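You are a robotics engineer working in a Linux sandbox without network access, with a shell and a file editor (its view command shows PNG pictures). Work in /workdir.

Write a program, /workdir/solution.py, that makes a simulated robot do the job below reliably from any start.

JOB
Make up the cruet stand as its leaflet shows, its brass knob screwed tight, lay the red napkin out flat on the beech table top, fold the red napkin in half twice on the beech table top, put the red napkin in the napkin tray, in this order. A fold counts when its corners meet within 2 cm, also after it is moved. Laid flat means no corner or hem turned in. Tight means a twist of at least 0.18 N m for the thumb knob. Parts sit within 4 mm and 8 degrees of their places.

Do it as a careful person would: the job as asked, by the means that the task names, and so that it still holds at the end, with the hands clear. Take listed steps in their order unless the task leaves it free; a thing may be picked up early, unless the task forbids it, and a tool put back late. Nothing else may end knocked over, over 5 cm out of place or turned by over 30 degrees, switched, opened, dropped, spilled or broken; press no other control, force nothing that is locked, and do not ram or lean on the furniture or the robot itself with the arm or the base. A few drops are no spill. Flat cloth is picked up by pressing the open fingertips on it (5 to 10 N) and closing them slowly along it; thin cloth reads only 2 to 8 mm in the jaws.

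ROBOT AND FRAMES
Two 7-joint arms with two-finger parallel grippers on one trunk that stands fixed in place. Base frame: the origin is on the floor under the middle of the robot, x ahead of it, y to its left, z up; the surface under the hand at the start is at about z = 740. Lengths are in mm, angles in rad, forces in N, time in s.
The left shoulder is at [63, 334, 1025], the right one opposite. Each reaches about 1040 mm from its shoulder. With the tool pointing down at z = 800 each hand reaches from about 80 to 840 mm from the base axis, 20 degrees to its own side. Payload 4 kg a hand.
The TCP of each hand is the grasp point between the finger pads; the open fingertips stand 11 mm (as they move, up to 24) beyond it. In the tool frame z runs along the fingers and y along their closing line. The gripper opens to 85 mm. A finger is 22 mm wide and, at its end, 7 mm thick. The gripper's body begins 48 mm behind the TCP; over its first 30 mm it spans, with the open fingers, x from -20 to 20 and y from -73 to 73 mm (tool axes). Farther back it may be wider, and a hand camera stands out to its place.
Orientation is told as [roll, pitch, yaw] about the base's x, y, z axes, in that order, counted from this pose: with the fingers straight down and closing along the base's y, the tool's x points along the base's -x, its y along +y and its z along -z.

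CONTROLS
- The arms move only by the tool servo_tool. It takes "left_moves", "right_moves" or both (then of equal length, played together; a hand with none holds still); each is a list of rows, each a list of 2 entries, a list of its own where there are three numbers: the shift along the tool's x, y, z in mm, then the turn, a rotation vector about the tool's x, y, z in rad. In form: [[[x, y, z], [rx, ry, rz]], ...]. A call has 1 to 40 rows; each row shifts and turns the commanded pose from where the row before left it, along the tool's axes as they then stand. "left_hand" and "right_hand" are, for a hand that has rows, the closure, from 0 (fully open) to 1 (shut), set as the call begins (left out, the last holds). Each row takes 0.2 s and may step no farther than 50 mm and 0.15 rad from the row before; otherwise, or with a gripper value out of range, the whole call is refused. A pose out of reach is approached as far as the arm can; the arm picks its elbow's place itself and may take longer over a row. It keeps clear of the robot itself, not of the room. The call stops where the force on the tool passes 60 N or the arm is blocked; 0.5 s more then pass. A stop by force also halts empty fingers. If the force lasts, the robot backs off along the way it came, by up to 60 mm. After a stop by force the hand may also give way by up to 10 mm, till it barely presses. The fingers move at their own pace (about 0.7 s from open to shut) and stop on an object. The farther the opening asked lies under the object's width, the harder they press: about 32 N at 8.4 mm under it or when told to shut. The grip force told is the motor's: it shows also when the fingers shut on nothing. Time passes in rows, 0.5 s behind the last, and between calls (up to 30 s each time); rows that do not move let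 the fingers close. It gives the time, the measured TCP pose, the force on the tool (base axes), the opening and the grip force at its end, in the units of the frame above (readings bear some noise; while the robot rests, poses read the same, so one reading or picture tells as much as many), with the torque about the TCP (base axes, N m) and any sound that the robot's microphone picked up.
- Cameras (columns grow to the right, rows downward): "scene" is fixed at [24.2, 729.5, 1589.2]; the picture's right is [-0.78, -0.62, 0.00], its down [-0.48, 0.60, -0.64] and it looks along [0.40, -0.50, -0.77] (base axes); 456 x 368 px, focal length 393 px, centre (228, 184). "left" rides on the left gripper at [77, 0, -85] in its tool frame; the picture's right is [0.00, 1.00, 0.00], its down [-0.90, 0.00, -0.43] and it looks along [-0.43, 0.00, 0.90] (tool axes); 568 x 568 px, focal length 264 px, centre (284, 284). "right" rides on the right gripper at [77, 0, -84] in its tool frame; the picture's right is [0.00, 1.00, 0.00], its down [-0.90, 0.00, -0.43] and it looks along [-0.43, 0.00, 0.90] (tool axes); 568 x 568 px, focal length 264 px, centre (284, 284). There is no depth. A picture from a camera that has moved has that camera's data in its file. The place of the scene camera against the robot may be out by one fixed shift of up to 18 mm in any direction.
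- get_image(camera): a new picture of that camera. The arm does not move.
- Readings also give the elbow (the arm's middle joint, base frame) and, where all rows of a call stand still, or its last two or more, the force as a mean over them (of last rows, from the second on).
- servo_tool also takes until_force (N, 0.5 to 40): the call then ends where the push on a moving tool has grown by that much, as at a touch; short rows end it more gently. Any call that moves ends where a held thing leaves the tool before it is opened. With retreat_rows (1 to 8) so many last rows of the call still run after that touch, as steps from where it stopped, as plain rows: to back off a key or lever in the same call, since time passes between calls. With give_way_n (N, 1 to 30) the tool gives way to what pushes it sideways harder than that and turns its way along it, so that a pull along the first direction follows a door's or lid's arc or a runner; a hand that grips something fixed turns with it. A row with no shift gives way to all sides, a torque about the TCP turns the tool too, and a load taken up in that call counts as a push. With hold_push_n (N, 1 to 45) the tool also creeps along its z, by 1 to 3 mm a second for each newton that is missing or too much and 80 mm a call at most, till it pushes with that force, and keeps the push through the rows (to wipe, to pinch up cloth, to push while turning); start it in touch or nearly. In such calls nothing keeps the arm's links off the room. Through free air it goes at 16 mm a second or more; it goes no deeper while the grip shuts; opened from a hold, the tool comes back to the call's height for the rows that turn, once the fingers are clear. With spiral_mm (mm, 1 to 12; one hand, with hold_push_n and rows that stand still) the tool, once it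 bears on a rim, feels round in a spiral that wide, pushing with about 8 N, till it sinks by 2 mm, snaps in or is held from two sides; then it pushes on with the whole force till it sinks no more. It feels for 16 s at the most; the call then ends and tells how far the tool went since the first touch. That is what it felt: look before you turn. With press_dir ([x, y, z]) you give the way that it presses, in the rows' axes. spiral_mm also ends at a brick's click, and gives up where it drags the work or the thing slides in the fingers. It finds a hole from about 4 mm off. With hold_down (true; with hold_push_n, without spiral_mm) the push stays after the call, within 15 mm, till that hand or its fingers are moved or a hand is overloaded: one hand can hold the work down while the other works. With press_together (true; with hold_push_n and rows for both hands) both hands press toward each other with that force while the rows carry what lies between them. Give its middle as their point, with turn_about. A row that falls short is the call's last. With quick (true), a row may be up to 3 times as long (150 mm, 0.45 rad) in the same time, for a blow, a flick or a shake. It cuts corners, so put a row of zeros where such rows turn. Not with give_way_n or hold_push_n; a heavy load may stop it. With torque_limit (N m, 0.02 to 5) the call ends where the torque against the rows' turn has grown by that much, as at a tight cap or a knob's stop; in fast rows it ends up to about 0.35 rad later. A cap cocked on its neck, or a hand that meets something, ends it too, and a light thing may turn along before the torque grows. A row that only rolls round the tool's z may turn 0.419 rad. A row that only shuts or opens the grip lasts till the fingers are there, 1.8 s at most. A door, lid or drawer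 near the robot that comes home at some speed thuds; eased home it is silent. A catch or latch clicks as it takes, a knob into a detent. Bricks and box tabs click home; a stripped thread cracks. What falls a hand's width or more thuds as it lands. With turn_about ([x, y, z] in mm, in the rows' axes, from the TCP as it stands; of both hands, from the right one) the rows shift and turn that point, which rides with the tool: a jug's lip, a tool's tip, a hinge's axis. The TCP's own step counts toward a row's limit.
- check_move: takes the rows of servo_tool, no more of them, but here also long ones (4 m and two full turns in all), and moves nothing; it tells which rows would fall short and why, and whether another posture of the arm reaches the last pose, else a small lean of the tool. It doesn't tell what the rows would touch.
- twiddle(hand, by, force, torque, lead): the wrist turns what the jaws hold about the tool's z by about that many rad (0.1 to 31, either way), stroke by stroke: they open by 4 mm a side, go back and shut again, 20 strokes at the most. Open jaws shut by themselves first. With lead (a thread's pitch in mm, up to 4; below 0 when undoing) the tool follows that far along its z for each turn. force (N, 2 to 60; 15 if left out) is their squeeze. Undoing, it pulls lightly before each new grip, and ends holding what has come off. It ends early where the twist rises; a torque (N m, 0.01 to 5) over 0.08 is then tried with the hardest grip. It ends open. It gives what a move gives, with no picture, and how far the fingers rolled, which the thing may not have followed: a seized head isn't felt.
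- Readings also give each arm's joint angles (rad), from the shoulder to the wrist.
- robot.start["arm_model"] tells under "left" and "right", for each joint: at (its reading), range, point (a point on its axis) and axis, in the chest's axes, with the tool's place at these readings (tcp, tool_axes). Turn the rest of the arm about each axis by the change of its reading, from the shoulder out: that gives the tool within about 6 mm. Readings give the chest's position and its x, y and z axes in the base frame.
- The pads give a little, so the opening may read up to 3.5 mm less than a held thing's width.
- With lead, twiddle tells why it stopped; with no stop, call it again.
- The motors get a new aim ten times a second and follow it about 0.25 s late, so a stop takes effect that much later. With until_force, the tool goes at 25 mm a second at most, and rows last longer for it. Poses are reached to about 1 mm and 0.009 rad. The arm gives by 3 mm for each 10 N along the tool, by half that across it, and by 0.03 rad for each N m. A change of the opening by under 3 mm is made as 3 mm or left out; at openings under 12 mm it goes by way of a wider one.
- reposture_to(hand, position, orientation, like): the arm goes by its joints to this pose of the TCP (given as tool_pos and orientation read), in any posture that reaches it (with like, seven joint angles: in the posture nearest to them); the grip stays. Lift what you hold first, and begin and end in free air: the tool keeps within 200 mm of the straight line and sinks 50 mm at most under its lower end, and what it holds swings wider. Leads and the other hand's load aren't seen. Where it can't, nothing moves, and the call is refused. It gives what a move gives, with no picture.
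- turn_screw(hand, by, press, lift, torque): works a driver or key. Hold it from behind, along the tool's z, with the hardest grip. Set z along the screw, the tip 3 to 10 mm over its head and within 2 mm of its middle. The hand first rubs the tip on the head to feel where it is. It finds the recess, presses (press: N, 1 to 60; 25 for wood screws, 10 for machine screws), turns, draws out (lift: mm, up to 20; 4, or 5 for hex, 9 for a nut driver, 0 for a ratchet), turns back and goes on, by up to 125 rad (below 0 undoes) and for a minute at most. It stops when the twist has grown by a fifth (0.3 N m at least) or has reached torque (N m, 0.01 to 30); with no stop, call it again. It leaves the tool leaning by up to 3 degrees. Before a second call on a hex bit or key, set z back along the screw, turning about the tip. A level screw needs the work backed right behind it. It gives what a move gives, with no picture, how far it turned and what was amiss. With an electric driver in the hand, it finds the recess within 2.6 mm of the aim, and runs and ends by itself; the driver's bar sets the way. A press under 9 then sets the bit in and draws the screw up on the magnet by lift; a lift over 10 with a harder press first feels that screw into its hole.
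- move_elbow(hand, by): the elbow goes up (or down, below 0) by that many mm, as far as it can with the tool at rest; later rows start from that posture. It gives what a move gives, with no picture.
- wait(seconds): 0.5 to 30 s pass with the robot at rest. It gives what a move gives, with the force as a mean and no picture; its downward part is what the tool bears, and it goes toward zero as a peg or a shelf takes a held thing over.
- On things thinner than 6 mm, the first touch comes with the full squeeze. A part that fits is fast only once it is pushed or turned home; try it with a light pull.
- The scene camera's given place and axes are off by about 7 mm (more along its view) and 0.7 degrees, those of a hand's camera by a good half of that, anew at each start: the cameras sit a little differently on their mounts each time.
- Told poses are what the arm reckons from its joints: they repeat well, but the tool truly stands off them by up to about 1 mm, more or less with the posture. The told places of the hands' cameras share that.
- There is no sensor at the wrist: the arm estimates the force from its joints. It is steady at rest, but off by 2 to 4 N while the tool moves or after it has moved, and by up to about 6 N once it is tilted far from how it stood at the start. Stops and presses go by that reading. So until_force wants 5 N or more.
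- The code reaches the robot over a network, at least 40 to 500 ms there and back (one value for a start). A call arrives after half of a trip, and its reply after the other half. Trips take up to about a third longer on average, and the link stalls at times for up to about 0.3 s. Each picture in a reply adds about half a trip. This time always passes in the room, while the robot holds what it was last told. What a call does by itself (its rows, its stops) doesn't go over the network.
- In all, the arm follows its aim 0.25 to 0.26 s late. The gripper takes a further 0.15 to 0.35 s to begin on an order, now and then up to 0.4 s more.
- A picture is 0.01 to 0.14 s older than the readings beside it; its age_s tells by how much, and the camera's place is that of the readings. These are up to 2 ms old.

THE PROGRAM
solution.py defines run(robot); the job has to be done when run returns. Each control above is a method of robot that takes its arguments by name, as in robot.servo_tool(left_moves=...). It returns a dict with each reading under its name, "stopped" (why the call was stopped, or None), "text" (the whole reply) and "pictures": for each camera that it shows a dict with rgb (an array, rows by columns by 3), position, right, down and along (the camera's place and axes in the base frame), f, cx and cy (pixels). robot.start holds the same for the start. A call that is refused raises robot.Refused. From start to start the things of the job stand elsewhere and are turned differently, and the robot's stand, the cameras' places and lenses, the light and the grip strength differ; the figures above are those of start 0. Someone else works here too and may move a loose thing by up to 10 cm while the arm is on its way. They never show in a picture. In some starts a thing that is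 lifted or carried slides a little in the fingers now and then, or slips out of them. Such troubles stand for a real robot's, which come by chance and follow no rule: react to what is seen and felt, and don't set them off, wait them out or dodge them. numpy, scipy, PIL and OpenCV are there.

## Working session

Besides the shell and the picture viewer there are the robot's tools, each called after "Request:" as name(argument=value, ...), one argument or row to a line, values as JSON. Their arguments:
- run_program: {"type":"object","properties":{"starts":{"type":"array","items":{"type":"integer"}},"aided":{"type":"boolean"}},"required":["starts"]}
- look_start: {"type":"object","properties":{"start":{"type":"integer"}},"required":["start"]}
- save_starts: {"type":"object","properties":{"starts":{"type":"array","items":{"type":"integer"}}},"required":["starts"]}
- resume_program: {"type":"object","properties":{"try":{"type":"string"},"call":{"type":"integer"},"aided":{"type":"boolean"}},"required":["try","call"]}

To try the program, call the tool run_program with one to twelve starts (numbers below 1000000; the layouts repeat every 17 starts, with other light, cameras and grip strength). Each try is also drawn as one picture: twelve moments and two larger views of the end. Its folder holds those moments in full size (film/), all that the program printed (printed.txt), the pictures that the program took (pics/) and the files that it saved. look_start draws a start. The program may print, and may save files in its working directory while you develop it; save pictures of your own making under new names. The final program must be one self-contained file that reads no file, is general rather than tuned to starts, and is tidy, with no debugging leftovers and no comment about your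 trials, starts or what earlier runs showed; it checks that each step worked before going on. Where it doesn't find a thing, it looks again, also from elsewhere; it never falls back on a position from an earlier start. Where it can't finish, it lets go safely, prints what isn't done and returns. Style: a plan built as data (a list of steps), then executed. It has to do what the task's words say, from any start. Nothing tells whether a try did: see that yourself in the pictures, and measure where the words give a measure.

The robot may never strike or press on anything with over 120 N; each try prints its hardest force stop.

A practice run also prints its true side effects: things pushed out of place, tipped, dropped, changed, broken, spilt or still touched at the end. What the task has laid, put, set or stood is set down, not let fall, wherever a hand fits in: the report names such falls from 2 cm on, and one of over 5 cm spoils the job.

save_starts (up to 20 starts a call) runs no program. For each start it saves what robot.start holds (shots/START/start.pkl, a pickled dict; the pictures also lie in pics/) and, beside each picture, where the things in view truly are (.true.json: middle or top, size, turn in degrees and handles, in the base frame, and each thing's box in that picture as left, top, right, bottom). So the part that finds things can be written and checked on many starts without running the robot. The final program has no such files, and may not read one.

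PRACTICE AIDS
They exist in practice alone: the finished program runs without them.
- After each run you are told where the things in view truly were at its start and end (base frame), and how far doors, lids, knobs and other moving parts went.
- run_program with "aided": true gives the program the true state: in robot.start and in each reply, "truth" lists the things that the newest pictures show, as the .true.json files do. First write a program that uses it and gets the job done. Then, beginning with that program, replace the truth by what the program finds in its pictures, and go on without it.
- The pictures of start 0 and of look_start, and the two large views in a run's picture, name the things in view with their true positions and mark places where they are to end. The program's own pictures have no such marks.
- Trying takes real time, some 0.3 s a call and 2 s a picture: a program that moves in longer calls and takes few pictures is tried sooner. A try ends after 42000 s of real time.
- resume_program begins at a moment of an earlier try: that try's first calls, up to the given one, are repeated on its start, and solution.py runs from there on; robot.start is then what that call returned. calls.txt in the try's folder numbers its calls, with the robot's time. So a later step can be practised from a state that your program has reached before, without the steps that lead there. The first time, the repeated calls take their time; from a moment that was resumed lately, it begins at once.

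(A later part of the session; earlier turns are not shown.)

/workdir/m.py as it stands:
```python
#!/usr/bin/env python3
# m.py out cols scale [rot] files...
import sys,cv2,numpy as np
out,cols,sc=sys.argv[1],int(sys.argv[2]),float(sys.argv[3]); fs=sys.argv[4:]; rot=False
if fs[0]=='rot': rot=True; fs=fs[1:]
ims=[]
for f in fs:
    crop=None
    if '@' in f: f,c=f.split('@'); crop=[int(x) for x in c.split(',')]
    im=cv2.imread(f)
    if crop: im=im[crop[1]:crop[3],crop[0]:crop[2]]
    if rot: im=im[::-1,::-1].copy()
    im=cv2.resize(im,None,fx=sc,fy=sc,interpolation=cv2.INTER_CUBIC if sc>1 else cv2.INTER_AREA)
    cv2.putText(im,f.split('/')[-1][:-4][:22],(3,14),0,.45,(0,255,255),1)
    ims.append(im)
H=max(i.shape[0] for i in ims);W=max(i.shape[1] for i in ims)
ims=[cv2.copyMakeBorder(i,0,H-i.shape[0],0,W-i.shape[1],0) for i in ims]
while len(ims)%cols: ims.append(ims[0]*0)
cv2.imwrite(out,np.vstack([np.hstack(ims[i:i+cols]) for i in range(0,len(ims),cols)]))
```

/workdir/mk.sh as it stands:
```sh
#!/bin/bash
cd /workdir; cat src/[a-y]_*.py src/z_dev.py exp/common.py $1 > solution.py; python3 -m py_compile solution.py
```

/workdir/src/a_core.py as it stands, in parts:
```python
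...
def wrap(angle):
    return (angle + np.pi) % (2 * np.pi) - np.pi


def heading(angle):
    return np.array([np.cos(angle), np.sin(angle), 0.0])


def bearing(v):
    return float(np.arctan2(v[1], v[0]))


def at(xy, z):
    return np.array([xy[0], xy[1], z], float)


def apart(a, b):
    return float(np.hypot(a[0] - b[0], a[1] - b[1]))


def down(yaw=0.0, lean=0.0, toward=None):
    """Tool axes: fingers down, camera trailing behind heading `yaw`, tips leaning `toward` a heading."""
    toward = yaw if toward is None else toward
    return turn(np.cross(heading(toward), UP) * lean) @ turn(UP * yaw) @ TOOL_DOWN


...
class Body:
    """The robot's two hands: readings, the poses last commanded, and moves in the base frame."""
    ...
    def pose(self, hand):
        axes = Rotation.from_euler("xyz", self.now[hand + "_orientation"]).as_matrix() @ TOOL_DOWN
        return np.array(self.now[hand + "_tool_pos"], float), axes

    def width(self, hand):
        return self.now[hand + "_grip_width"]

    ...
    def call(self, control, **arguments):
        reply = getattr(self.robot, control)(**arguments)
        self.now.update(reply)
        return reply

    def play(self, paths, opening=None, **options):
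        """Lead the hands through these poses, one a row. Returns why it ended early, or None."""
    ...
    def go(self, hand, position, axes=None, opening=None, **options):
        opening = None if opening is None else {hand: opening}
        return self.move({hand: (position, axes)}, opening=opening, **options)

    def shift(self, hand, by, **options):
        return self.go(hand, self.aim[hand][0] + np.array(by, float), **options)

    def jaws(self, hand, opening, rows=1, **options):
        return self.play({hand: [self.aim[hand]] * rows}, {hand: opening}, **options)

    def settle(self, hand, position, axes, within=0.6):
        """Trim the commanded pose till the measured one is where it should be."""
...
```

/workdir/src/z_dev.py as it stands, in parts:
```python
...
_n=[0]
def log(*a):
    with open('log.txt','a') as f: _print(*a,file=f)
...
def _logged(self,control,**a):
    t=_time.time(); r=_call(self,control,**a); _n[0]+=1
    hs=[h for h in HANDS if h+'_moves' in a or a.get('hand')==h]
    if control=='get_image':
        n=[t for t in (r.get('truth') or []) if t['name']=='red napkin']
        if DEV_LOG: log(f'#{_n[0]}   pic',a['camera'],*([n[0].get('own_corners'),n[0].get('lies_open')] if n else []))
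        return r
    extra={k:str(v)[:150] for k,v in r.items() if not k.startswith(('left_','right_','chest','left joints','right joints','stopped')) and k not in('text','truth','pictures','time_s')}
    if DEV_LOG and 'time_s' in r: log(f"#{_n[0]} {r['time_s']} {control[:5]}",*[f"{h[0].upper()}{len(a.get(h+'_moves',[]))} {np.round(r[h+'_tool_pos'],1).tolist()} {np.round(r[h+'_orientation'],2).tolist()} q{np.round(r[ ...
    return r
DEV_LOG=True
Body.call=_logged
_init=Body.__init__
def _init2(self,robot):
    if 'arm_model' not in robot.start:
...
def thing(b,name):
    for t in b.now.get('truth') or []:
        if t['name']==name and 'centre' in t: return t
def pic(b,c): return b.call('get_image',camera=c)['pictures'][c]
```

Request:
run_program(
  starts=[0],
  aided=true,
)

```text
start 0: the program ran to its end; ended at 344 s after 118 calls; force stops 0; side effects: none; picture: runs/015_start0/film.png
truly, at the start (base frame, mm): cruet stand middle [625.0, 358.0, 803.0], turned -108.0 degrees; handle post middle [487.0, 543.0, 796.0], turned -90.0 degrees; salt shaker middle [344.0, 370.0, 778.0], turned -42.0 degrees; pepper shaker middle [376.0, 288.0, 778.0], turned 62.0 degrees; sesame oil cruet middle [481.0, 378.0, 784.0], turned -110.0 degrees; rice vinegar cruet middle [376.0, 443.0, 784.0], turned -11.0 degrees; thumb knob middle [441.0, 585.0, 751.0], turned -153.0 degrees; red napkin middle [765.0, -213.0, 770.0], its own corners [[749.0, -84.0, 759.0], [663.0, -251.0, 756.0], [801.0, -341.0, 757.0], [862.0, -172.0, 757.0]], 32% lying open; beech table top top [648.0, 100.0, 740.0], turned -90.0 degrees; napkin tray top [458.0, -220.0, 745.0], turned -90.0 degrees; napkin tray middle [458.0, -220.0, 754.0], turned -90.0 degrees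; peg board middle [457.0, 543.0, 755.0], turned -90.0 degrees; leaflet middle [848.0, 332.0, 873.0], turned -89.0 degrees
truly, at the end (base frame, mm): cruet stand middle [625.0, 358.0, 803.0], turned -108.0 degrees; handle post middle [625.0, 358.0, 810.0], turned -54.0 degrees; salt shaker middle [600.0, 406.0, 790.0], turned -31.0 degrees; pepper shaker middle [576.0, 333.0, 790.0], turned 89.0 degrees; sesame oil cruet middle [674.0, 383.0, 796.0], turned 97.0 degrees; rice vinegar cruet middle [649.0, 310.0, 796.0], turned 106.0 degrees; thumb knob middle [625.0, 358.0, 865.0], turned -28.0 degrees; red napkin middle [765.0, -213.0, 770.0], its own corners [[749.0, -84.0, 759.0], [663.0, -251.0, 756.0], [801.0, -341.0, 757.0], [862.0, -172.0, 757.0]], 32% lying open; beech table top top [648.0, 100.0, 740.0], turned -90.0 degrees; napkin tray top [458.0, -220.0, 745.0], turned -90.0 degrees; leaflet middle [848.0, 332.0, 873.0], turned -89.0 degrees; napkin tray middle [458.0, -220.0, 754.0], turned -90.0 degrees; peg board middle [457.0, 543.0, 755.0], turned -90.0 degrees
```

```bash
cd /workdir && grep -v '  pic' runs/015_start0/log.txt | cut -c1-420 | head -95
```

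```text
#1 1.1 servo L2 [479.8, 330.1, 1090.3] [0.0, -0.0, 0.0] q[1.4, -0.3, 1.5, -2.8] F[-1, 0, 1] w85.1 g0.1  [1s] 
#3 3.2 servo L5 [625.0, 359.2, 930.4] [0.0, 0.0, 0.0] q[1.2, -0.7, 1.4, -2.6] F[-1, 1, 1] w85.1 g0.0  [1s] 
#5 5.7 servo L6 [485.9, 542.6, 910.3] [-0.0, -0.0, -0.52] q[1.6, -0.5, 1.1, -1.7] F[0, 1, 1] w85.1 g0.0  [1s] 
   TRUTH handle post {'centre': [487.0, 543.0, 796.0], 'yaw': -90.0, 'tilt': 0, 'foot_top_z': [752.0, 840.0]}
#7 7.2 servo L2 [486.0, 542.8, 825.9] [-0.0, 0.0, -0.52] q[1.7, -0.6, 0.9, -1.6] F[-1, 1, 1] w45.2 g0.0  [1s] 
#8 9.1 servo L1 [486.1, 542.6, 826.4] [0.0, -0.0, -0.52] q[1.7, -0.6, 0.9, -1.6] F[-1, 0, 0] w18.5 g31.7  [2s] 
   TRUTH handle post {'centre': [488.0, 542.0, 796.0], 'yaw': -97.0, 'tilt': 0, 'foot_top_z': [752.0, 840.0]}
#10 10.9 servo L3 [487.3, 542.8, 856.3] [0.0, -0.0, -0.52] q[1.7, -0.6, 1.0, -1.6] F[0, 0, 0] w18.5 g31.5  [2s] 
#11 13.0 servo L3 [486.7, 543.4, 959.5] [0.0, -0.0, -0.52] q[1.6, -0.5, 1.2, -1.7] F[0, 0, 0] w18.5 g32.0  [2s] 
   TRUTH handle post {'centre': [488.0, 542.0, 922.0], 'yaw': -97.0, 'tilt': 1, 'foot_top_z': [878.0, 967.0]}
#13 16.1 servo L6 [624.8, 359.9, 960.2] [0.0, -0.0, 0.0] q[1.2, -0.6, 1.4, -2.7] F[0, 0, 0] w18.5 g31.7  [3s] 
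   TRUTH handle post {'centre': [627.0, 360.0, 923.0], 'yaw': -67.0, 'tilt': 1, 'foot_top_z': [879.0, 967.0]}
#15 17.5 servo L1 [624.7, 360.6, 946.8] [0.0, -0.01, 0.0] q[1.2, -0.6, 1.4, -2.7] F[1, 1, 4] w18.5 g31.7  [1s] 
#16 18.7 servo L1 [624.6, 360.3, 946.4] [0.0, -0.0, 0.0] q[1.2, -0.6, 1.4, -2.7] F[0, 0, 1] w18.5 g31.8 stopped in row 1 (left hand): the force on the tool changed by as much as w [1s] 
   TRUTH handle post {'centre': [626.0, 360.0, 910.0], 'yaw': -67.0, 'tilt': 0, 'foot_top_z': [866.0, 954.0]}
#18 20.4 servo L3 [624.6, 360.5, 946.6] [0.0, -0.0, 0.0] q[1.2, -0.6, 1.4, -2.7] F[0, 0, 1] w18.5 g31.5 stopped in row 1 (left hand): the force on the tool changed by as much as w [2s] 
   TRUTH handle post {'centre': [626.0, 361.0, 910.0], 'yaw': -67.0, 'tilt': 0, 'foot_top_z': [866.0, 954.0]}
#20 23.2 servo L1 [625.4, 358.6, 946.6] [0.0, -0.0, 0.0] q[1.2, -0.6, 1.4, -2.7] F[1, 0, 1] w44.9 g0.0  [2s] 
#21 24.7 servo L1 [625.2, 356.2, 929.6] [0.0, 0.0, 0.0] q[1.2, -0.6, 1.4, -2.7] F[0, 1, 1] w84.8 g0.2  [1s] 
   TRUTH handle post {'centre': [626.0, 358.0, 810.0], 'yaw': -53.0, 'tilt': 0, 'foot_top_z': [766.0, 854.0]}
   TRUTH cruet stand {'centre': [625.0, 358.0, 803.0], 'yaw': -108.0, 'tilt': 0, 'foot_top_z': [740.0, 866.0]}
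#23 28.3 servo L12 [442.3, 583.0, 900.1] [-0.0, -0.0, -1.58] q[1.7, -0.3, 1.0, -0.7] F[0, 0, 0] w84.8 g0.1  [2s] 
#24 29.2 servo L1 [441.1, 583.0, 860.4] [-0.01, 0.0, -1.57] q[1.8, -0.4, 0.9, -0.6] F[0, 1, 0] w84.8 g0.1  [1s] 
   TRUTH thumb knob {'centre': [441.0, 585.0, 751.0], 'yaw': -153.0, 'tilt': 0, 'foot_top_z': [740.0, 762.0]}
#26 30.8 servo L2 [441.5, 583.4, 800.5] [-0.01, 0.0, -1.57] q[1.8, -0.4, 0.7, -0.6] F[0, 2, 0] w44.9 g0.1  [1s] 
#27 32.2 servo L3 [441.1, 582.8, 766.2] [-0.01, 0.0, -1.57] q[1.8, -0.5, 0.7, -0.6] F[0, 2, 1] w44.9 g0.2  [1s] 
#28 34.0 servo L1 [441.3, 583.1, 766.3] [-0.01, 0.0, -1.57] q[1.8, -0.5, 0.7, -0.6] F[1, 2, 1] w28.1 g32.0  [2s] 
   TRUTH thumb knob {'centre': [441.0, 585.0, 751.0], 'yaw': -153.0, 'tilt': 0, 'foot_top_z': [740.0, 762.0]}
#30 36.0 servo L4 [441.1, 582.9, 910.4] [-0.01, 0.0, -1.57] q[1.7, -0.3, 1.0, -0.7] F[1, 1, -1] w27.7 g31.6  [2s] 
   TRUTH thumb knob {'centre': [441.0, 585.0, 895.0], 'yaw': -157.0, 'tilt': 0, 'foot_top_z': [884.0, 906.0]}
#32 39.6 servo L12 [625.2, 355.7, 909.6] [0.0, 0.0, -0.0] q[1.3, -0.7, 1.3, -2.6] F[0, 0, -1] w27.7 g31.7  [3s] 
   TRUTH thumb knob {'centre': [624.0, 355.0, 894.0], 'yaw': -67.0, 'tilt': 0, 'foot_top_z': [883.0, 905.0]}
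#34 41.0 servo L1 [624.9, 356.5, 896.9] [-0.0, 0.0, -0.0] q[1.3, -0.7, 1.3, -2.6] F[0, 0, -1] w27.7 g32.4  [1s] 
#35 42.4 servo L1 [625.9, 355.7, 892.7] [-0.0, 0.0, -0.0] q[1.3, -0.7, 1.3, -2.6] F[0, 0, 0] w27.7 g32.1 stopped in row 1 (left hand): the force on the tool changed by as much as w [2s] 
   TRUTH thumb knob {'centre': [624.0, 356.0, 877.0], 'yaw': -67.0, 'tilt': 0, 'foot_top_z': [866.0, 888.0]}
#37 108.2 twidd L0 [625.7, 358.2, 890.7] [0.0, 0.0, 0.87] q[1.3, 0.4, 1.2, 2.1] F[-1, 2, -1] w41.6 g0.0  [80s] {'fingers rolled': '17.977', 'strokes': '6'}
time_s: 108.2
left_tool_pos: [625.7, 358.2, 890.7]
left_orientation: [0.0, 0.0, 0.869]
left_wrist_force: [-0.7, 1.7, -0.8]
left_mean force: [-0.73, 1.62, -0.88]
left_wrist_torque: [-0.12, 0.03, 0.12]
left_grip_width: 41.6
left_grip_force: 0.0
left_joint angles: [-0.312, 0.801, -0.513, 1.265, 0.391, 1.173, 2.053]
left_elbow: [344.1, 428.1, 1320.0]
right_tool_pos: [444.6, -117.0, 1064.3]
right_orientation: [0.0, 0.0, 0.0]
right_wrist_force: [-1.9, -1.1, 1.4]
right_mean force: [-2.04, -0.95, 1.57]
right_wrist_torque: [-0.03, -0.44, 0.34]
right_grip_width: 85.1
right_grip_force: 0.0
right_joint angles: [0.103, 0.372, -0.593, 1.407, 0.208, 1.426, 2.447]
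right_elbow: [210.0, -321.2, 1418.0]
chest position: [0.1, 0.1, 1024.8]
chest axes: [[1.0, 0.0, 0.0], [0.0, 1.0, 0.0], [0.0, 0.0, 1.0]]
fingers rolled: 17.977
strokes: 6
   TRUTH thumb knob {'centre': [625.0, 358.0, 870.0], 'yaw': -21.0, 'tilt': 0, 'foot_top_z': [859.0, 881.0]}
   TRUTH cruet stand {'centre': [625.0, 358.0, 803.0], 'yaw': -108.0, 'tilt': 0, 'foot_top_z': [740.0, 866.0]}
#39 169.1 twidd L0 [625.5, 357.8, 889.1] [0.01, -0.0, -0.18] q[1.3, 0.6, 1.2, 3.0] F[-1, 1, 0] w41.6 g0.0  [70s] {'fingers rolled': '13.614', 'strokes': '5'}
time_s: 169.1
left_tool_pos: [625.5, 357.8, 889.1]
left_orientation: [0.014, -0.004, -0.183]
left_wrist_force: [-1.1, 0.8, 0.3]
left_mean force: [-1.12, 0.72, 0.25]
left_wrist_torque: [-0.02, -0.06, 0.03]
left_grip_width: 41.6
left_grip_force: 0.0
left_joint angles: [-0.412, 0.864, -0.756, 1.274, 0.602, 1.223, 2.96]
left_elbow: [347.0, 464.0, 1302.0]
right_tool_pos: [444.6, -117.0, 1064.3]
right_orientation: [0.0, 0.0, 0.0]
right_wrist_force: [-1.5, -1.5, 1.6]
right_mean force: [-1.45, -1.45, 1.59]
right_wrist_torque: [0.08, -0.32, 0.25]
right_grip_width: 85.1
right_grip_force: 0.1
right_joint angles: [0.103, 0.372, -0.593, 1.407, 0.208, 1.426, 2.447]
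right_elbow: [210.0, -321.2, 1418.0]
chest position: [0.1, 0.1, 1024.8]
chest axes: [[1.0, 0.0, 0.0], [0.0, 1.0, 0.0], [0.0, 0.0, 1.0]]
fingers rolled: 13.614
strokes: 5
   TRUTH thumb knob {'centre': [625.0, 358.0, 867.0], 'yaw': -84.0, 'tilt': 0, 'foot_top_z': [856.0, 878.0]}
   TRUTH cruet stand {'centre': [625.0, 358.0, 803.0], 'yaw': -108.0, 'tilt': 0, 'foot_top_z': [740.0, 866.0]}
#41 235.1 twidd L0 [625.5, 357.6, 887.6] [-0.01, -0.02, 1.87] q[1.3, 0.2, 1.1, 1.2] F[0, 0, 0] w41.6 g0.1 the twist at the wrist rose to the torque asked for [86s] {'fingers rolled': '11.449', 'strokes': '6'}
time_s: 235.1
left_tool_pos: [625.5, 357.6, 887.6]
left_orientation: [-0.012, -0.015, 1.871]
left_wrist_force: [0.1, 0.3, -0.5]
left_mean force: [0.06, 0.47, -0.5]
left_wrist_torque: [-0.02, 0.14, 0.07]
left_grip_width: 41.6
```

```bash
cd /workdir && grep -E '^#|TRUTH' runs/015_start0/log.txt | grep -v '  pic' | cut -c1-260 | sed -n '38,200p'
```

```text
   TRUTH cruet stand {'centre': [625.0, 358.0, 803.0], 'yaw': -108.0, 'tilt': 0, 'foot_top_z': [740.0, 866.0]}
#39 169.1 twidd L0 [625.5, 357.8, 889.1] [0.01, -0.0, -0.18] q[1.3, 0.6, 1.2, 3.0] F[-1, 1, 0] w41.6 g0.0  [70s] {'fingers rolled': '13.614', 'strokes': '5'}
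   TRUTH thumb knob {'centre': [625.0, 358.0, 867.0], 'yaw': -84.0, 'tilt': 0, 'foot_top_z': [856.0, 878.0]}
   TRUTH cruet stand {'centre': [625.0, 358.0, 803.0], 'yaw': -108.0, 'tilt': 0, 'foot_top_z': [740.0, 866.0]}
#41 235.1 twidd L0 [625.5, 357.6, 887.6] [-0.01, -0.02, 1.87] q[1.3, 0.2, 1.1, 1.2] F[0, 0, 0] w41.6 g0.1 the twist at the wrist rose to the torque asked for [86s] {'fingers rolled': '11.449', 'strokes': '6'}
   TRUTH thumb knob {'centre': [625.0, 358.0, 865.0], 'yaw': -28.0, 'tilt': 0, 'foot_top_z': [854.0, 876.0]}
   TRUTH cruet stand {'centre': [625.0, 358.0, 803.0], 'yaw': -108.0, 'tilt': 0, 'foot_top_z': [740.0, 866.0]}
#43 237.1 servo L1 [625.1, 357.9, 929.9] [-0.01, -0.01, 1.87] q[1.2, 0.2, 1.2, 1.2] F[0, 1, 0] w85.1 g0.0  [1s] 
   TRUTH thumb knob {'centre': [625.0, 358.0, 865.0], 'yaw': -28.0, 'tilt': 0, 'foot_top_z': [854.0, 876.0]}
#45 242.8 servo L23 [343.3, 369.8, 929.7] [0.0, 0.0, -1.31] q[2.2, -0.1, 0.9, -1.6] F[1, 0, 0] w85.1 g0.0  [4s] 
#46 243.8 servo L1 [343.5, 370.0, 899.5] [-0.0, 0.0, -1.31] q[2.2, -0.1, 0.8, -1.6] F[0, 1, 0] w85.1 g0.0  [1s] 
   TRUTH salt shaker {'centre': [344.0, 370.0, 778.0], 'yaw': -42.0, 'tilt': 0, 'foot_top_z': [740.0, 816.0]}
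#48 245.7 servo L1 [343.3, 370.7, 859.5] [0.0, 0.0, -1.31] q[2.3, -0.2, 0.6, -1.5] F[1, 0, 0] w58.4 g0.1  [1s] 
#49 247.1 servo L3 [343.8, 370.6, 799.0] [-0.0, 0.0, -1.31] q[2.4, -0.3, 0.4, -1.4] F[-1, 0, 0] w58.4 g0.0  [1s] 
#50 249.1 servo L1 [343.8, 370.5, 799.5] [0.0, 0.0, -1.31] q[2.4, -0.3, 0.4, -1.4] F[-1, 0, 0] w35.3 g31.8  [2s] 
   TRUTH salt shaker {'centre': [344.0, 370.0, 778.0], 'yaw': -42.0, 'tilt': 0, 'foot_top_z': [740.0, 816.0]}
#52 251.1 servo L4 [343.7, 369.7, 950.5] [-0.0, 0.0, -1.31] q[2.1, -0.0, 0.9, -1.6] F[0, 2, -2] w35.3 g31.4  [2s] 
#53 253.1 servo L6 [600.2, 407.1, 949.0] [-0.0, -0.0, -1.1] q[1.3, -0.3, 1.3, -1.7] F[-1, 2, -2] w35.3 g32.1  [3s] 
   TRUTH salt shaker {'centre': [601.0, 406.0, 928.0], 'yaw': -31.0, 'tilt': 0, 'foot_top_z': [890.0, 966.0]}
#55 254.8 servo L3 [600.4, 406.5, 827.0] [0.0, 0.0, -1.1] q[1.5, -0.3, 1.0, -1.6] F[0, 1, -1] w35.3 g32.1  [2s] 
   TRUTH salt shaker {'centre': [600.0, 406.0, 805.0], 'yaw': -31.0, 'tilt': 0, 'foot_top_z': [767.0, 843.0]}
#57 257.2 servo L1 [599.3, 407.2, 811.7] [0.0, 0.0, -1.1] q[1.5, -0.3, 0.9, -1.6] F[0, 2, 0] w35.3 g31.8 stopped in row 1 (left hand): the force on the tool changed by as much as w [3s] 
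   TRUTH salt shaker {'centre': [600.0, 407.0, 790.0], 'yaw': -31.0, 'tilt': 0, 'foot_top_z': [752.0, 828.0]}
#59 259.0 servo L1 [599.3, 407.1, 811.6] [0.0, 0.0, -1.1] q[1.5, -0.3, 0.9, -1.6] F[0, 2, 0] w50.5 g0.2  [2s] 
#60 261.1 servo L3 [600.6, 407.5, 929.1] [0.0, 0.0, -1.1] q[1.3, -0.3, 1.2, -1.7] F[0, 1, 0] w50.5 g0.0  [2s] 
#61 263.4 servo L1 [600.7, 407.4, 930.1] [0.0, 0.0, -1.1] q[1.3, -0.3, 1.2, -1.7] F[0, 1, -1] w85.1 g0.1  [2s] 
   TRUTH salt shaker {'centre': [600.0, 406.0, 790.0], 'yaw': -31.0, 'tilt': 0, 'foot_top_z': [752.0, 828.0]}
#63 266.3 servo L8 [376.4, 286.9, 929.7] [0.0, -0.0, 0.0] q[2.1, -0.2, 0.9, -3.0] F[-1, 1, 0] w85.1 g0.1  [2s] 
#64 267.3 servo L1 [377.3, 287.1, 899.6] [0.0, 0.0, 0.0] q[2.1, -0.3, 0.8, -2.9] F[0, 1, 1] w85.1 g0.0  [1s] 
   TRUTH pepper shaker {'centre': [376.0, 288.0, 778.0], 'yaw': 62.0, 'tilt': 0, 'foot_top_z': [740.0, 816.0]}
#66 269.2 servo L1 [377.3, 287.3, 859.7] [0.0, -0.0, 0.0] q[2.2, -0.5, 0.7, -2.8] F[0, 1, 0] w58.4 g0.1  [1s] 
#67 270.6 servo L3 [376.5, 287.4, 799.1] [0.0, 0.0, 0.0] q[2.3, -0.7, 0.5, -2.6] F[0, 0, 0] w58.4 g0.2  [1s] 
#68 272.6 servo L1 [376.5, 287.4, 799.5] [0.0, -0.0, 0.0] q[2.3, -0.7, 0.5, -2.6] F[0, 0, 0] w35.6 g31.9  [2s] 
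   TRUTH pepper shaker {'centre': [376.0, 288.0, 778.0], 'yaw': 62.0, 'tilt': 0, 'foot_top_z': [740.0, 816.0]}
#70 274.8 servo L4 [376.7, 287.5, 949.6] [0.0, -0.0, 0.0] q[2.1, -0.2, 1.0, -3.0] F[0, 1, -2] w35.6 g31.8  [2s] 
#71 276.5 servo L5 [577.2, 332.9, 948.6] [0.0, 0.0, 0.47] q[1.4, -0.7, 1.4, -3.0] F[0, 1, -2] w35.6 g31.8  [2s] 
   TRUTH pepper shaker {'centre': [576.0, 333.0, 928.0], 'yaw': 89.0, 'tilt': 0, 'foot_top_z': [890.0, 966.0]}
#73 278.5 servo L3 [576.9, 332.8, 827.1] [-0.0, 0.0, 0.47] q[1.6, -0.9, 1.1, -2.9] F[0, 1, 0] w35.6 g32.4  [2s] 
   TRUTH pepper shaker {'centre': [576.0, 333.0, 806.0], 'yaw': 89.0, 'tilt': 0, 'foot_top_z': [768.0, 844.0]}
#75 280.7 servo L1 [576.7, 333.0, 811.7] [0.0, 0.0, 0.47] q[1.6, -0.9, 1.1, -2.9] F[-1, 1, 1] w35.6 g32.0 stopped in row 1 (left hand): the force on the tool changed by as much as w [3s] 
   TRUTH pepper shaker {'centre': [576.0, 333.0, 790.0], 'yaw': 89.0, 'tilt': 0, 'foot_top_z': [752.0, 828.0]}
#77 282.5 servo L1 [576.9, 332.9, 811.7] [0.0, 0.0, 0.47] q[1.6, -0.9, 1.1, -2.9] F[-1, 1, 0] w49.5 g0.1  [2s] 
#78 283.9 servo L3 [575.8, 332.3, 930.2] [-0.0, -0.0, 0.47] q[1.5, -0.7, 1.3, -3.0] F[0, 0, -1] w49.5 g0.2  [1s] 
#79 285.4 servo L1 [575.8, 332.7, 929.4] [0.0, -0.0, 0.47] q[1.5, -0.7, 1.3, -3.0] F[0, 1, 0] w85.1 g0.1  [1s] 
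   TRUTH pepper shaker {'centre': [576.0, 333.0, 790.0], 'yaw': 89.0, 'tilt': 0, 'foot_top_z': [752.0, 828.0]}
#81 287.4 servo L4 [480.4, 377.4, 929.3] [0.0, -0.0, 0.0] q[1.8, -0.6, 1.1, -2.5] F[0, 1, 0] w85.1 g0.1  [2s] 
#82 288.4 servo L1 [480.4, 377.2, 899.4] [0.0, 0.0, 0.0] q[1.8, -0.6, 1.1, -2.4] F[1, 1, -1] w85.1 g0.1  [1s] 
   TRUTH sesame oil cruet {'centre': [481.0, 378.0, 784.0], 'yaw': -110.0, 'tilt': 0, 'foot_top_z': [740.0, 828.0]}
#84 290.3 servo L1 [480.9, 377.6, 859.6] [0.0, 0.0, 0.0] q[1.9, -0.7, 1.0, -2.4] F[1, 1, -1] w58.4 g0.0  [1s] 
#85 291.8 servo L3 [480.7, 377.7, 799.7] [0.0, -0.0, 0.0] q[1.9, -0.8, 0.8, -2.3] F[0, 1, 0] w58.4 g0.1  [1s] 
#86 293.7 servo L1 [480.7, 377.3, 799.3] [0.0, 0.0, 0.0] q[1.9, -0.8, 0.8, -2.3] F[0, 1, 0] w36.0 g31.5  [2s] 
   TRUTH sesame oil cruet {'centre': [481.0, 378.0, 784.0], 'yaw': -110.0, 'tilt': 0, 'foot_top_z': [740.0, 828.0]}
#88 295.6 servo L4 [480.3, 377.1, 950.4] [0.0, 0.0, 0.0] q[1.8, -0.5, 1.2, -2.5] F[0, 1, -2] w36.0 g31.7  [2s] 
#89 300.4 servo L20 [673.4, 383.1, 949.3] [0.0, -0.0, -2.66] q[0.9, -0.3, 1.4, -0.2] F[1, 0, -1] w36.0 g31.5  [6s] 
   TRUTH sesame oil cruet {'centre': [673.0, 383.0, 934.0], 'yaw': 97.0, 'tilt': 0, 'foot_top_z': [890.0, 978.0]}
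#91 302.2 servo L3 [674.1, 382.8, 828.2] [0.0, 0.0, -2.66] q[1.1, -0.3, 1.1, -0.2] F[1, 0, 0] w36.0 g31.6  [2s] 
   TRUTH sesame oil cruet {'centre': [673.0, 383.0, 812.0], 'yaw': 97.0, 'tilt': 0, 'foot_top_z': [768.0, 856.0]}
#93 304.4 servo L1 [674.9, 382.6, 811.5] [0.0, 0.0, -2.67] q[1.1, -0.3, 1.1, -0.2] F[0, 2, 1] w36.0 g31.6 stopped in row 1 (left hand): the force on the tool changed by as much as w [3s] 
   TRUTH sesame oil cruet {'centre': [674.0, 382.0, 796.0], 'yaw': 97.0, 'tilt': 0, 'foot_top_z': [752.0, 840.0]}
#95 306.2 servo L1 [673.9, 383.1, 811.3] [0.0, 0.0, -2.67] q[1.1, -0.3, 1.1, -0.2] F[1, 1, 0] w50.2 g0.0  [2s] 
#96 308.3 servo L3 [673.6, 382.8, 929.0] [0.0, 0.0, -2.67] q[1.0, -0.3, 1.4, -0.2] F[-1, 1, 0] w50.2 g0.0  [2s] 
#97 310.4 servo L1 [673.0, 383.5, 929.9] [0.0, 0.0, -2.67] q[1.0, -0.3, 1.4, -0.2] F[-1, 1, -1] w85.1 g0.0  [2s] 
   TRUTH sesame oil cruet {'centre': [674.0, 383.0, 796.0], 'yaw': 97.0, 'tilt': 0, 'foot_top_z': [752.0, 840.0]}
#99 315.8 servo L20 [374.5, 442.7, 930.7] [0.0, 0.0, 0.01] q[2.1, -0.4, 1.0, -2.3] F[0, 0, 0] w85.1 g0.0  [4s] 
#100 316.8 servo L1 [374.7, 443.1, 900.4] [0.0, 0.0, 0.0] q[2.1, -0.5, 0.9, -2.2] F[0, 1, 0] w85.1 g0.2  [1s] 
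   TRUTH rice vinegar cruet {'centre': [376.0, 443.0, 784.0], 'yaw': -11.0, 'tilt': 0, 'foot_top_z': [740.0, 828.0]}
#102 318.7 servo L1 [374.5, 442.9, 860.3] [0.0, 0.0, 0.0] q[2.2, -0.6, 0.8, -2.1] F[0, 1, 1] w58.4 g0.2  [1s] 
#103 320.0 servo L3 [374.6, 442.6, 799.7] [0.0, 0.0, 0.0] q[2.2, -0.8, 0.7, -1.9] F[0, 1, -1] w58.4 g0.0  [1s] 
#104 321.6 servo L1 [374.8, 442.6, 800.0] [0.0, 0.0, 0.0] q[2.2, -0.8, 0.7, -1.9] F[1, 2, 0] w35.3 g31.7  [2s] 
   TRUTH rice vinegar cruet {'centre': [376.0, 443.0, 784.0], 'yaw': -11.0, 'tilt': 0, 'foot_top_z': [740.0, 828.0]}
#106 323.6 servo L4 [374.9, 442.3, 950.0] [0.0, 0.0, 0.0] q[2.0, -0.4, 1.0, -2.3] F[1, 1, -2] w35.3 g31.8  [2s] 
#107 330.6 servo L31 [649.3, 309.2, 949.9] [0.0, 0.0, 2.04] q[1.1, -0.0, 1.3, 1.1] F[-1, 1, -2] w35.3 g31.8  [9s] 
   TRUTH rice vinegar cruet {'centre': [648.0, 311.0, 934.0], 'yaw': 106.0, 'tilt': 0, 'foot_top_z': [890.0, 978.0]}
#109 332.4 servo L3 [648.9, 309.0, 827.7] [0.0, 0.0, 2.04] q[1.2, -0.0, 1.0, 1.1] F[1, 1, -1] w35.3 g32.0  [2s] 
   TRUTH rice vinegar cruet {'centre': [647.0, 311.0, 811.0], 'yaw': 106.0, 'tilt': 0, 'foot_top_z': [766.0, 855.0]}
#111 334.7 servo L1 [650.3, 308.2, 812.2] [-0.0, 0.01, 2.04] q[1.3, -0.0, 1.0, 1.1] F[2, -1, 0] w35.3 g31.5 stopped in row 1 (left hand): the force on the tool changed by as much as w [4s] 
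   TRUTH rice vinegar cruet {'centre': [649.0, 310.0, 796.0], 'yaw': 106.0, 'tilt': 0, 'foot_top_z': [752.0, 840.0]}
#113 336.5 servo L1 [649.0, 309.4, 811.9] [-0.0, -0.0, 2.04] q[1.3, -0.0, 1.0, 1.1] F[1, 1, 0] w50.5 g0.1  [2s] 
#114 338.0 servo L3 [649.6, 308.2, 930.2] [-0.0, -0.0, 2.04] q[1.1, -0.0, 1.3, 1.1] F[0, 1, -1] w50.5 g0.0  [1s] 
#115 339.5 servo L1 [649.6, 308.2, 929.7] [-0.0, -0.0, 2.04] q[1.1, -0.0, 1.3, 1.1] F[0, 1, -1] w85.1 g0.1  [1s] 
   TRUTH rice vinegar cruet {'centre': [649.0, 310.0, 796.0], 'yaw': 106.0, 'tilt': 0, 'foot_top_z': [752.0, 840.0]}
#117 343.7 servo L15 [625.6, 357.2, 980.2] [0.0, 0.01, 0.0] q[1.1, 0.3, 1.4, 3.0] F[0, 2, -1] w85.1 g0.1  [3s] 
   TRUTH cruet stand {'centre': [625.0, 358.0, 803.0], 'yaw': -108.0, 'tilt': 0, 'foot_top_z': [740.0, 866.0]}
   TRUTH handle post {'centre': [625.0, 358.0, 810.0], 'yaw': -54.0, 'tilt': 0, 'foot_top_z': [766.0, 854.0]}
   TRUTH thumb knob {'centre': [625.0, 358.0, 865.0], 'yaw': -28.0, 'tilt': 0, 'foot_top_z': [854.0, 876.0]}
   TRUTH salt shaker {'centre': [600.0, 406.0, 790.0], 'yaw': -31.0, 'tilt': 0, 'foot_top_z': [752.0, 828.0]}
   TRUTH pepper shaker {'centre': [576.0, 333.0, 790.0], 'yaw': 89.0, 'tilt': 0, 'foot_top_z': [752.0, 828.0]}
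   TRUTH sesame oil cruet {'centre': [674.0, 383.0, 796.0], 'yaw': 97.0, 'tilt': 0, 'foot_top_z': [752.0, 840.0]}
   TRUTH rice vinegar cruet {'centre': [649.0, 310.0, 796.0], 'yaw': 106.0, 'tilt': 0, 'foot_top_z': [752.0, 840.0]}
```

View /workdir/runs/015_start0/film.png

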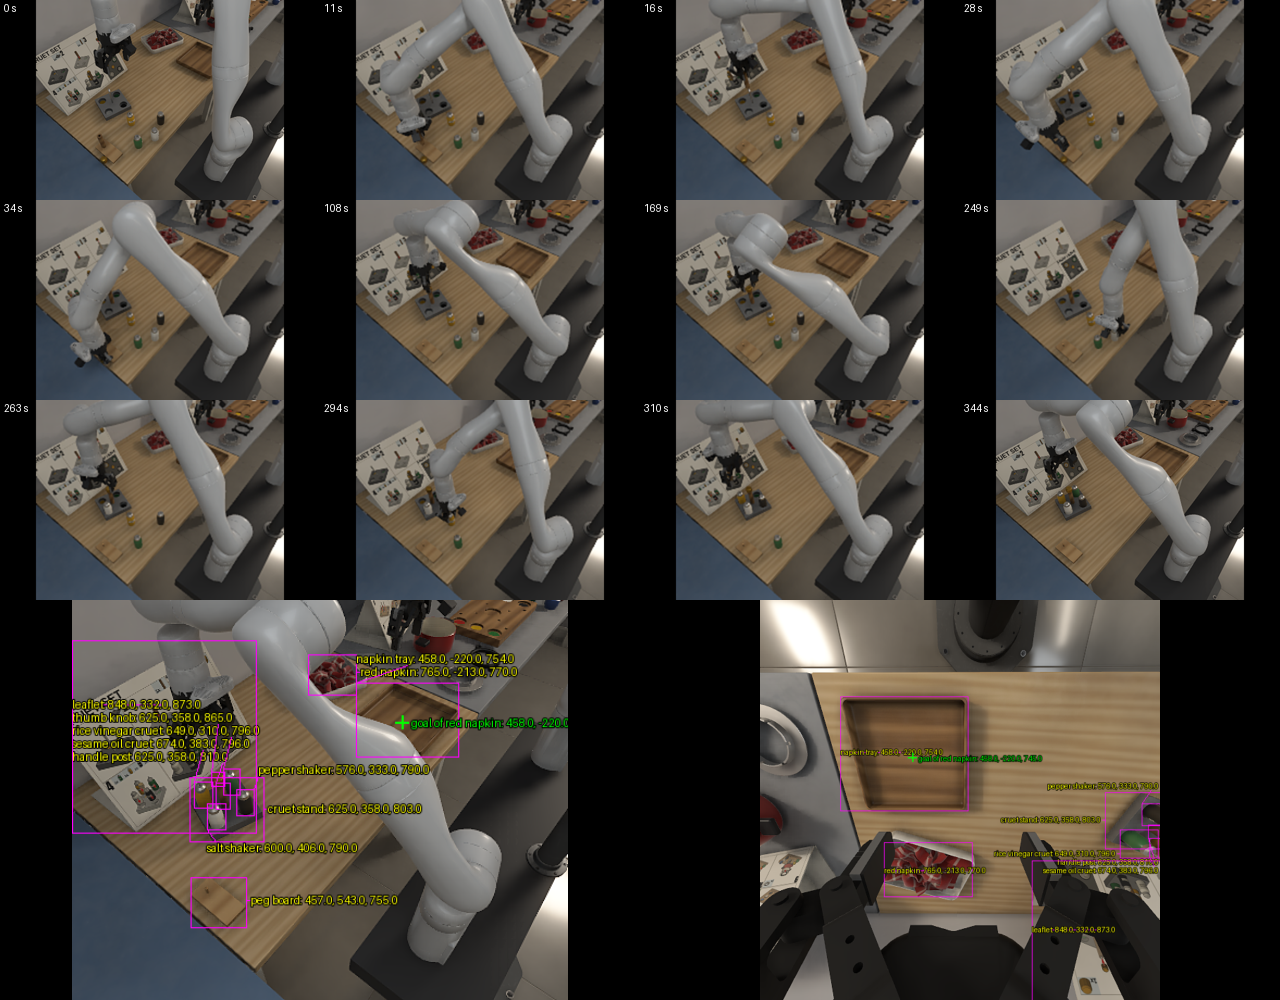

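```bash
cd /workdir/runs/015_start0/pics && python3 ../../../m.py ../../../v/a.png 5 0.68 $(ls *_left.png | sed -n '2,16p')
```

```text
(no output)
```

View /workdir/v/a.png

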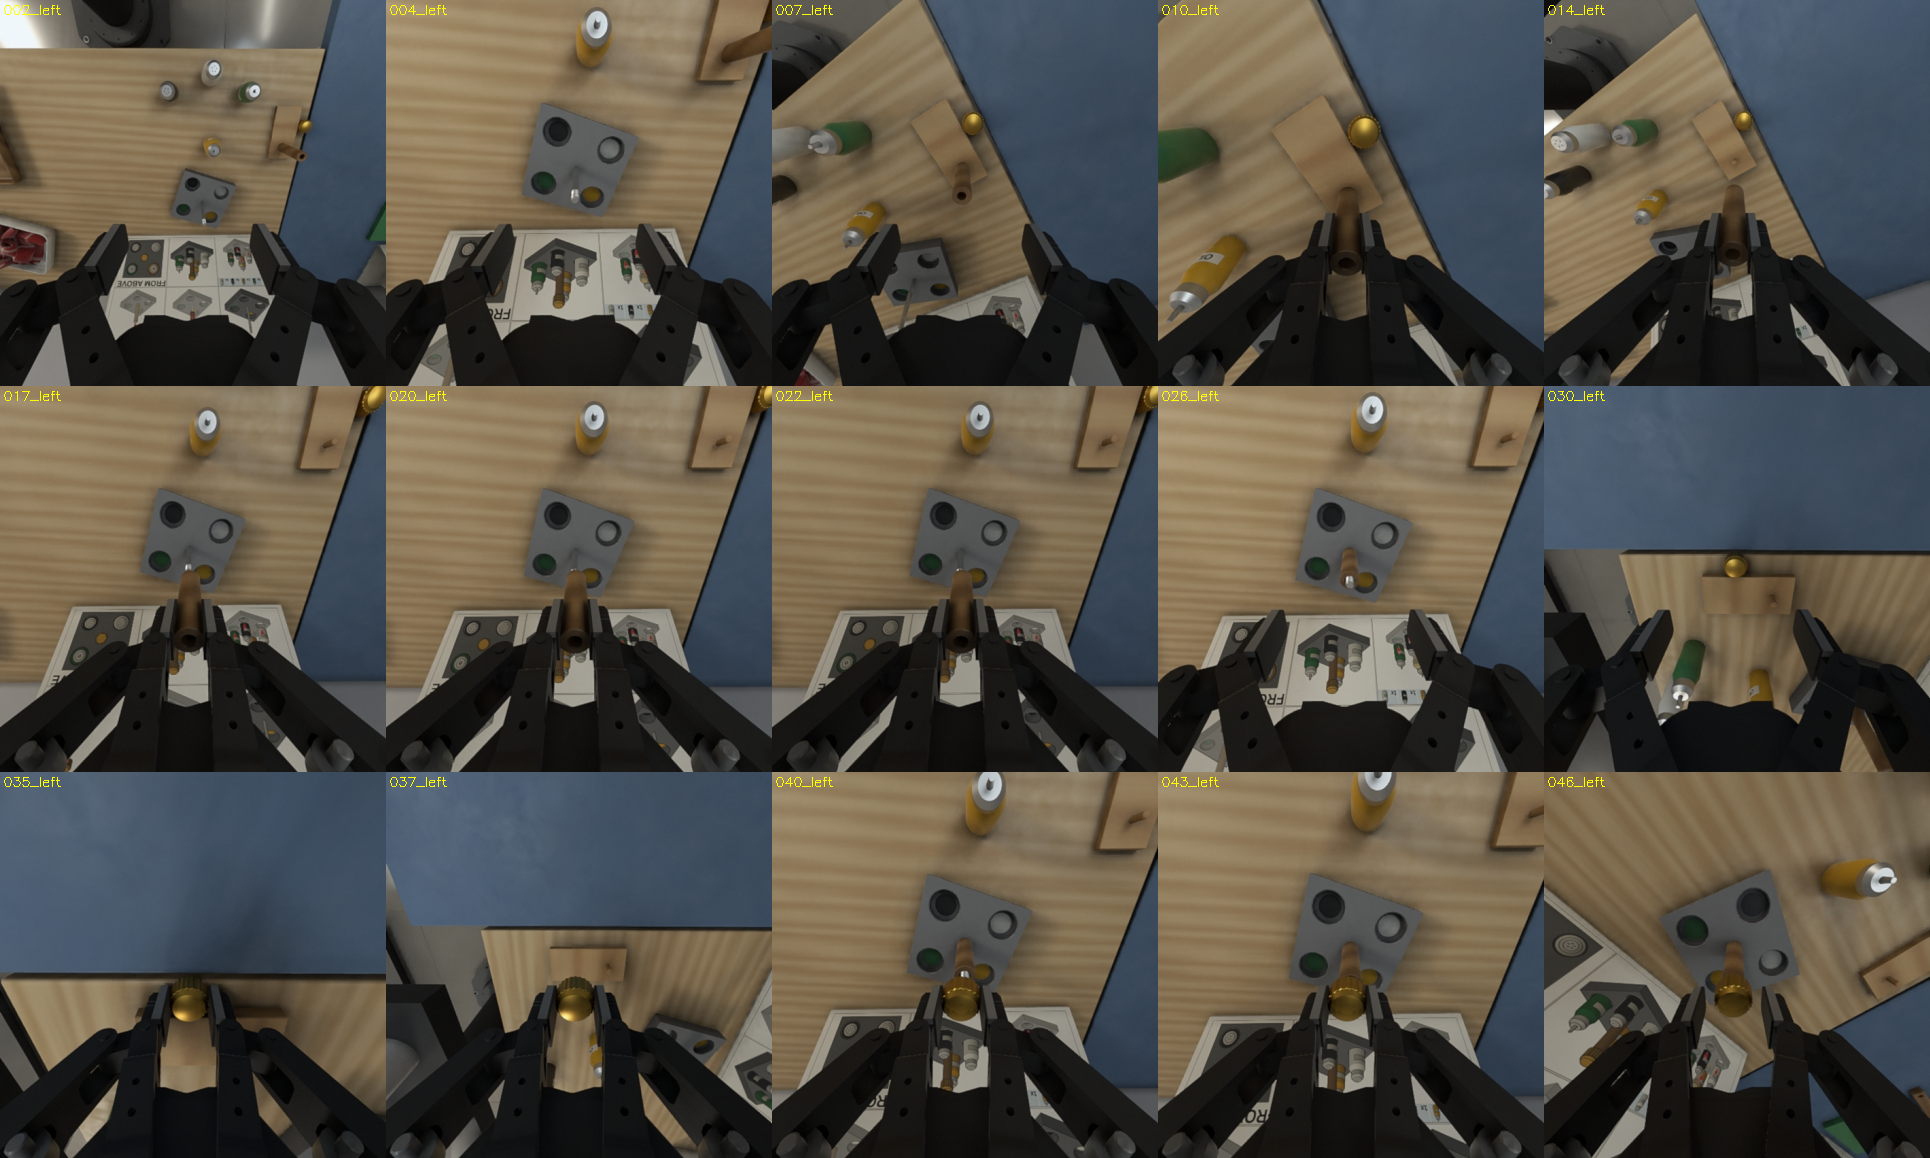

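```bash
cd /workdir
python3 - <<'E'
import re
s=open('/workdir/src/z_dev.py').read()
s=s.replace("""    if control=='get_image':
""","""    if control=='get_image':
        if SAVE_PICS:
            c=dict(r['pictures'][a['camera']]); c['png']=cv2.imencode('.png',c.pop('rgb'))[1]
            with open('data.pkl','ab') as f: _pickle.dump(dict(n=_n[0],cam=a['camera'],pic=c,truth=r.get('truth'),tag=TAG[0],now={k:v for k,v in self.now.items() if k.startswith(('left_','right_'))}),f)
""")
s=s.replace("DEV_LOG=True\n","DEV_LOG=True\nSAVE_PICS=True\nTAG=['']\n")
open('/workdir/src/z_dev.py','w').write(s)
E
cat > exp/c2.py <<'E'
KN={}
def T(b,name):
    for t in b.now.get('truth') or []:
        if 'centre' in t: KN[t['name']]=t
    return KN.get(name)
def show(b,tag,*names):
    TAG[0]=tag+':'+names[0]; pic(b,'left'); T(b,'')
    for n in names:
        t=thing(b,n); p,R=b.pose('left')
        log('   TRUTH',tag,n,t and (t['centre'],t['yaw'],t['tilt'],'tool',np.round(R.T@(t['centre']-p),1).tolist()))
PARTS=['handle post','thumb knob','salt shaker','pepper shaker','sesame oil cruet','rice vinegar cruet']
def free_yaw(b,name,p,cands):
    others=[np.array(T(b,n)['centre']) for n in PARTS+['cruet stand'] if n!=name and T(b,n)]
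    pb=T(b,'peg board')
    if name=='thumb knob':
        c=np.array(pb['centre']); y=np.radians(pb['yaw'])
        others+=[c+heading(y)*s*10+heading(y+np.pi/2)*t for t in range(-40,41,20) for s in(-1,1)]
    def clear(y):
        return min(min(apart(o,p+heading(y+np.pi/2)*s) for s in (-60,-45,-30,30,45,60)) for o in others)
    return max(cands,key=lambda y:min(clear(y),60)-abs(wrap(y))*2)
def C(b,n): return np.array(T(b,n)['centre'])
def fetch(b,name,zl,z,op):
    h='left'; cands=np.radians(np.arange(-180,180,15))
    for i in range(3):
        p=C(b,name); y=free_yaw(b,name,p,cands)
        b.go(h,at(p,930),down(y),opening=85,unwind=True); b.go(h,at(p,zl)); show(b,'over',name)
        if apart(p,C(b,name))<5: break
        log('MOVED',name,p,C(b,name))
    p=C(b,name)
    b.go(h,at(p,z+45),opening=op); b.settle(h,at(p,z+45),down(y)); b.shift(h,[0,0,-45],step=15,until_force=12); b.settle(h,at(p,z),down(y)); show(b,'round',name)
    b.jaws(h,0); show(b,'shut',name)
    b.shift(h,[0,0,30],step=10); show(b,'lifted',name)
    b.go(h,at(p,960))
def run(robot):
    b=Body(robot); h='left'; T(b,'x')
    b.go(h,[480,200,1090],down(0),unwind=True); show(b,'survey','cruet stand')
    b.go(h,[480,420,1090],down(0),unwind=True); show(b,'survey','cruet stand')
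    S=C(b,'cruet stand')
    b.go(h,at(S,930),down(0),unwind=True); show(b,'over','cruet stand')
    fetch(b,'handle post',900,826,45)
    def over(z,y,name,off=np.zeros(3)):
        for i in range(3):
            S=C(b,'cruet stand'); b.go(h,at(S+off,z),down(y),unwind=True); show(b,'carry',name,'cruet stand')
            if apart(S,C(b,'cruet stand'))<3: break
            log('MOVED stand')
        p=b.pose(h)[0]; d=C(b,name)-p
        return S+off-d, T(b,name)['foot_top_z'][0]-p[2]
    if b.width(h)>10:
        g,foot=over(960,0,'handle post')
        b.go(h,at(g,870-foot)); b.settle(h,at(g,870-foot),down(0)); show(b,'aimed','handle post')
        b.shift(h,[0,0,-14],until_force=5)
        if b.pose(h)[0][2]+foot>860:
            log('SPIRAL'); r=b.play({h:[b.aim[h]]*2},hold_push_n=8,spiral_mm=5); log(b.now['text'][-300:])
        b.go(h,at(b.aim[h][0],760-foot),until_force=10); show(b,'home','handle post')
    b.jaws(h,45); b.go(h,at(b.aim[h][0],930),opening=85); show(b,'done','handle post','cruet stand')
    if T(b,'thumb knob')['tilt']<5:
        fetch(b,'thumb knob',860,766,44)
        if b.width(h)>10:
            g,foot=over(920,0,'thumb knob')
            b.go(h,at(g,870-foot)); b.settle(h,at(g,870-foot),down(0)); show(b,'aimed','thumb knob')
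            b.shift(h,[0,0,-14],until_force=5); show(b,'home','thumb knob')
            r=b.call('twiddle',hand=h,by=6,lead=1.5,torque=0.3); b.aim[h]=b.pose(h)
        b.go(h,at(b.aim[h][0],930),opening=85); show(b,'done','thumb knob')
    else:
        p=C(b,'thumb knob')
        for y in (0,-1.5):
            b.go(h,at(p,900),down(y),unwind=True); b.go(h,at(p,850)); show(b,'over','thumb knob'); b.go(h,at(p,930))
    for name,w in zip(PARTS[2:],[(-1,-1),(1,-1),(-1,1),(1,1)]):
        fetch(b,name,890,800,58)
        if b.width(h)>10:
            sy=np.radians(T(b,'cruet stand')['yaw']); off=38.5*(w[0]*heading(sy)+w[1]*heading(sy+np.pi/2)); y=bearing(-off)
            g,foot=over(960,y,name,off)
            b.go(h,at(g,772-foot)); b.settle(h,at(g,772-foot),down(y)); show(b,'aimed',name)
            b.shift(h,[0,0,-26],until_force=6); show(b,'home',name)
        b.jaws(h,50); b.go(h,at(b.aim[h][0],930)); b.jaws(h,85); show(b,'done',name)
    b.go(h,at(C(b,'cruet stand'),980),down(0),unwind=True); show(b,'end','cruet stand',*PARTS)
E
./mk.sh exp/c2.py
```

```text
(no output)
```

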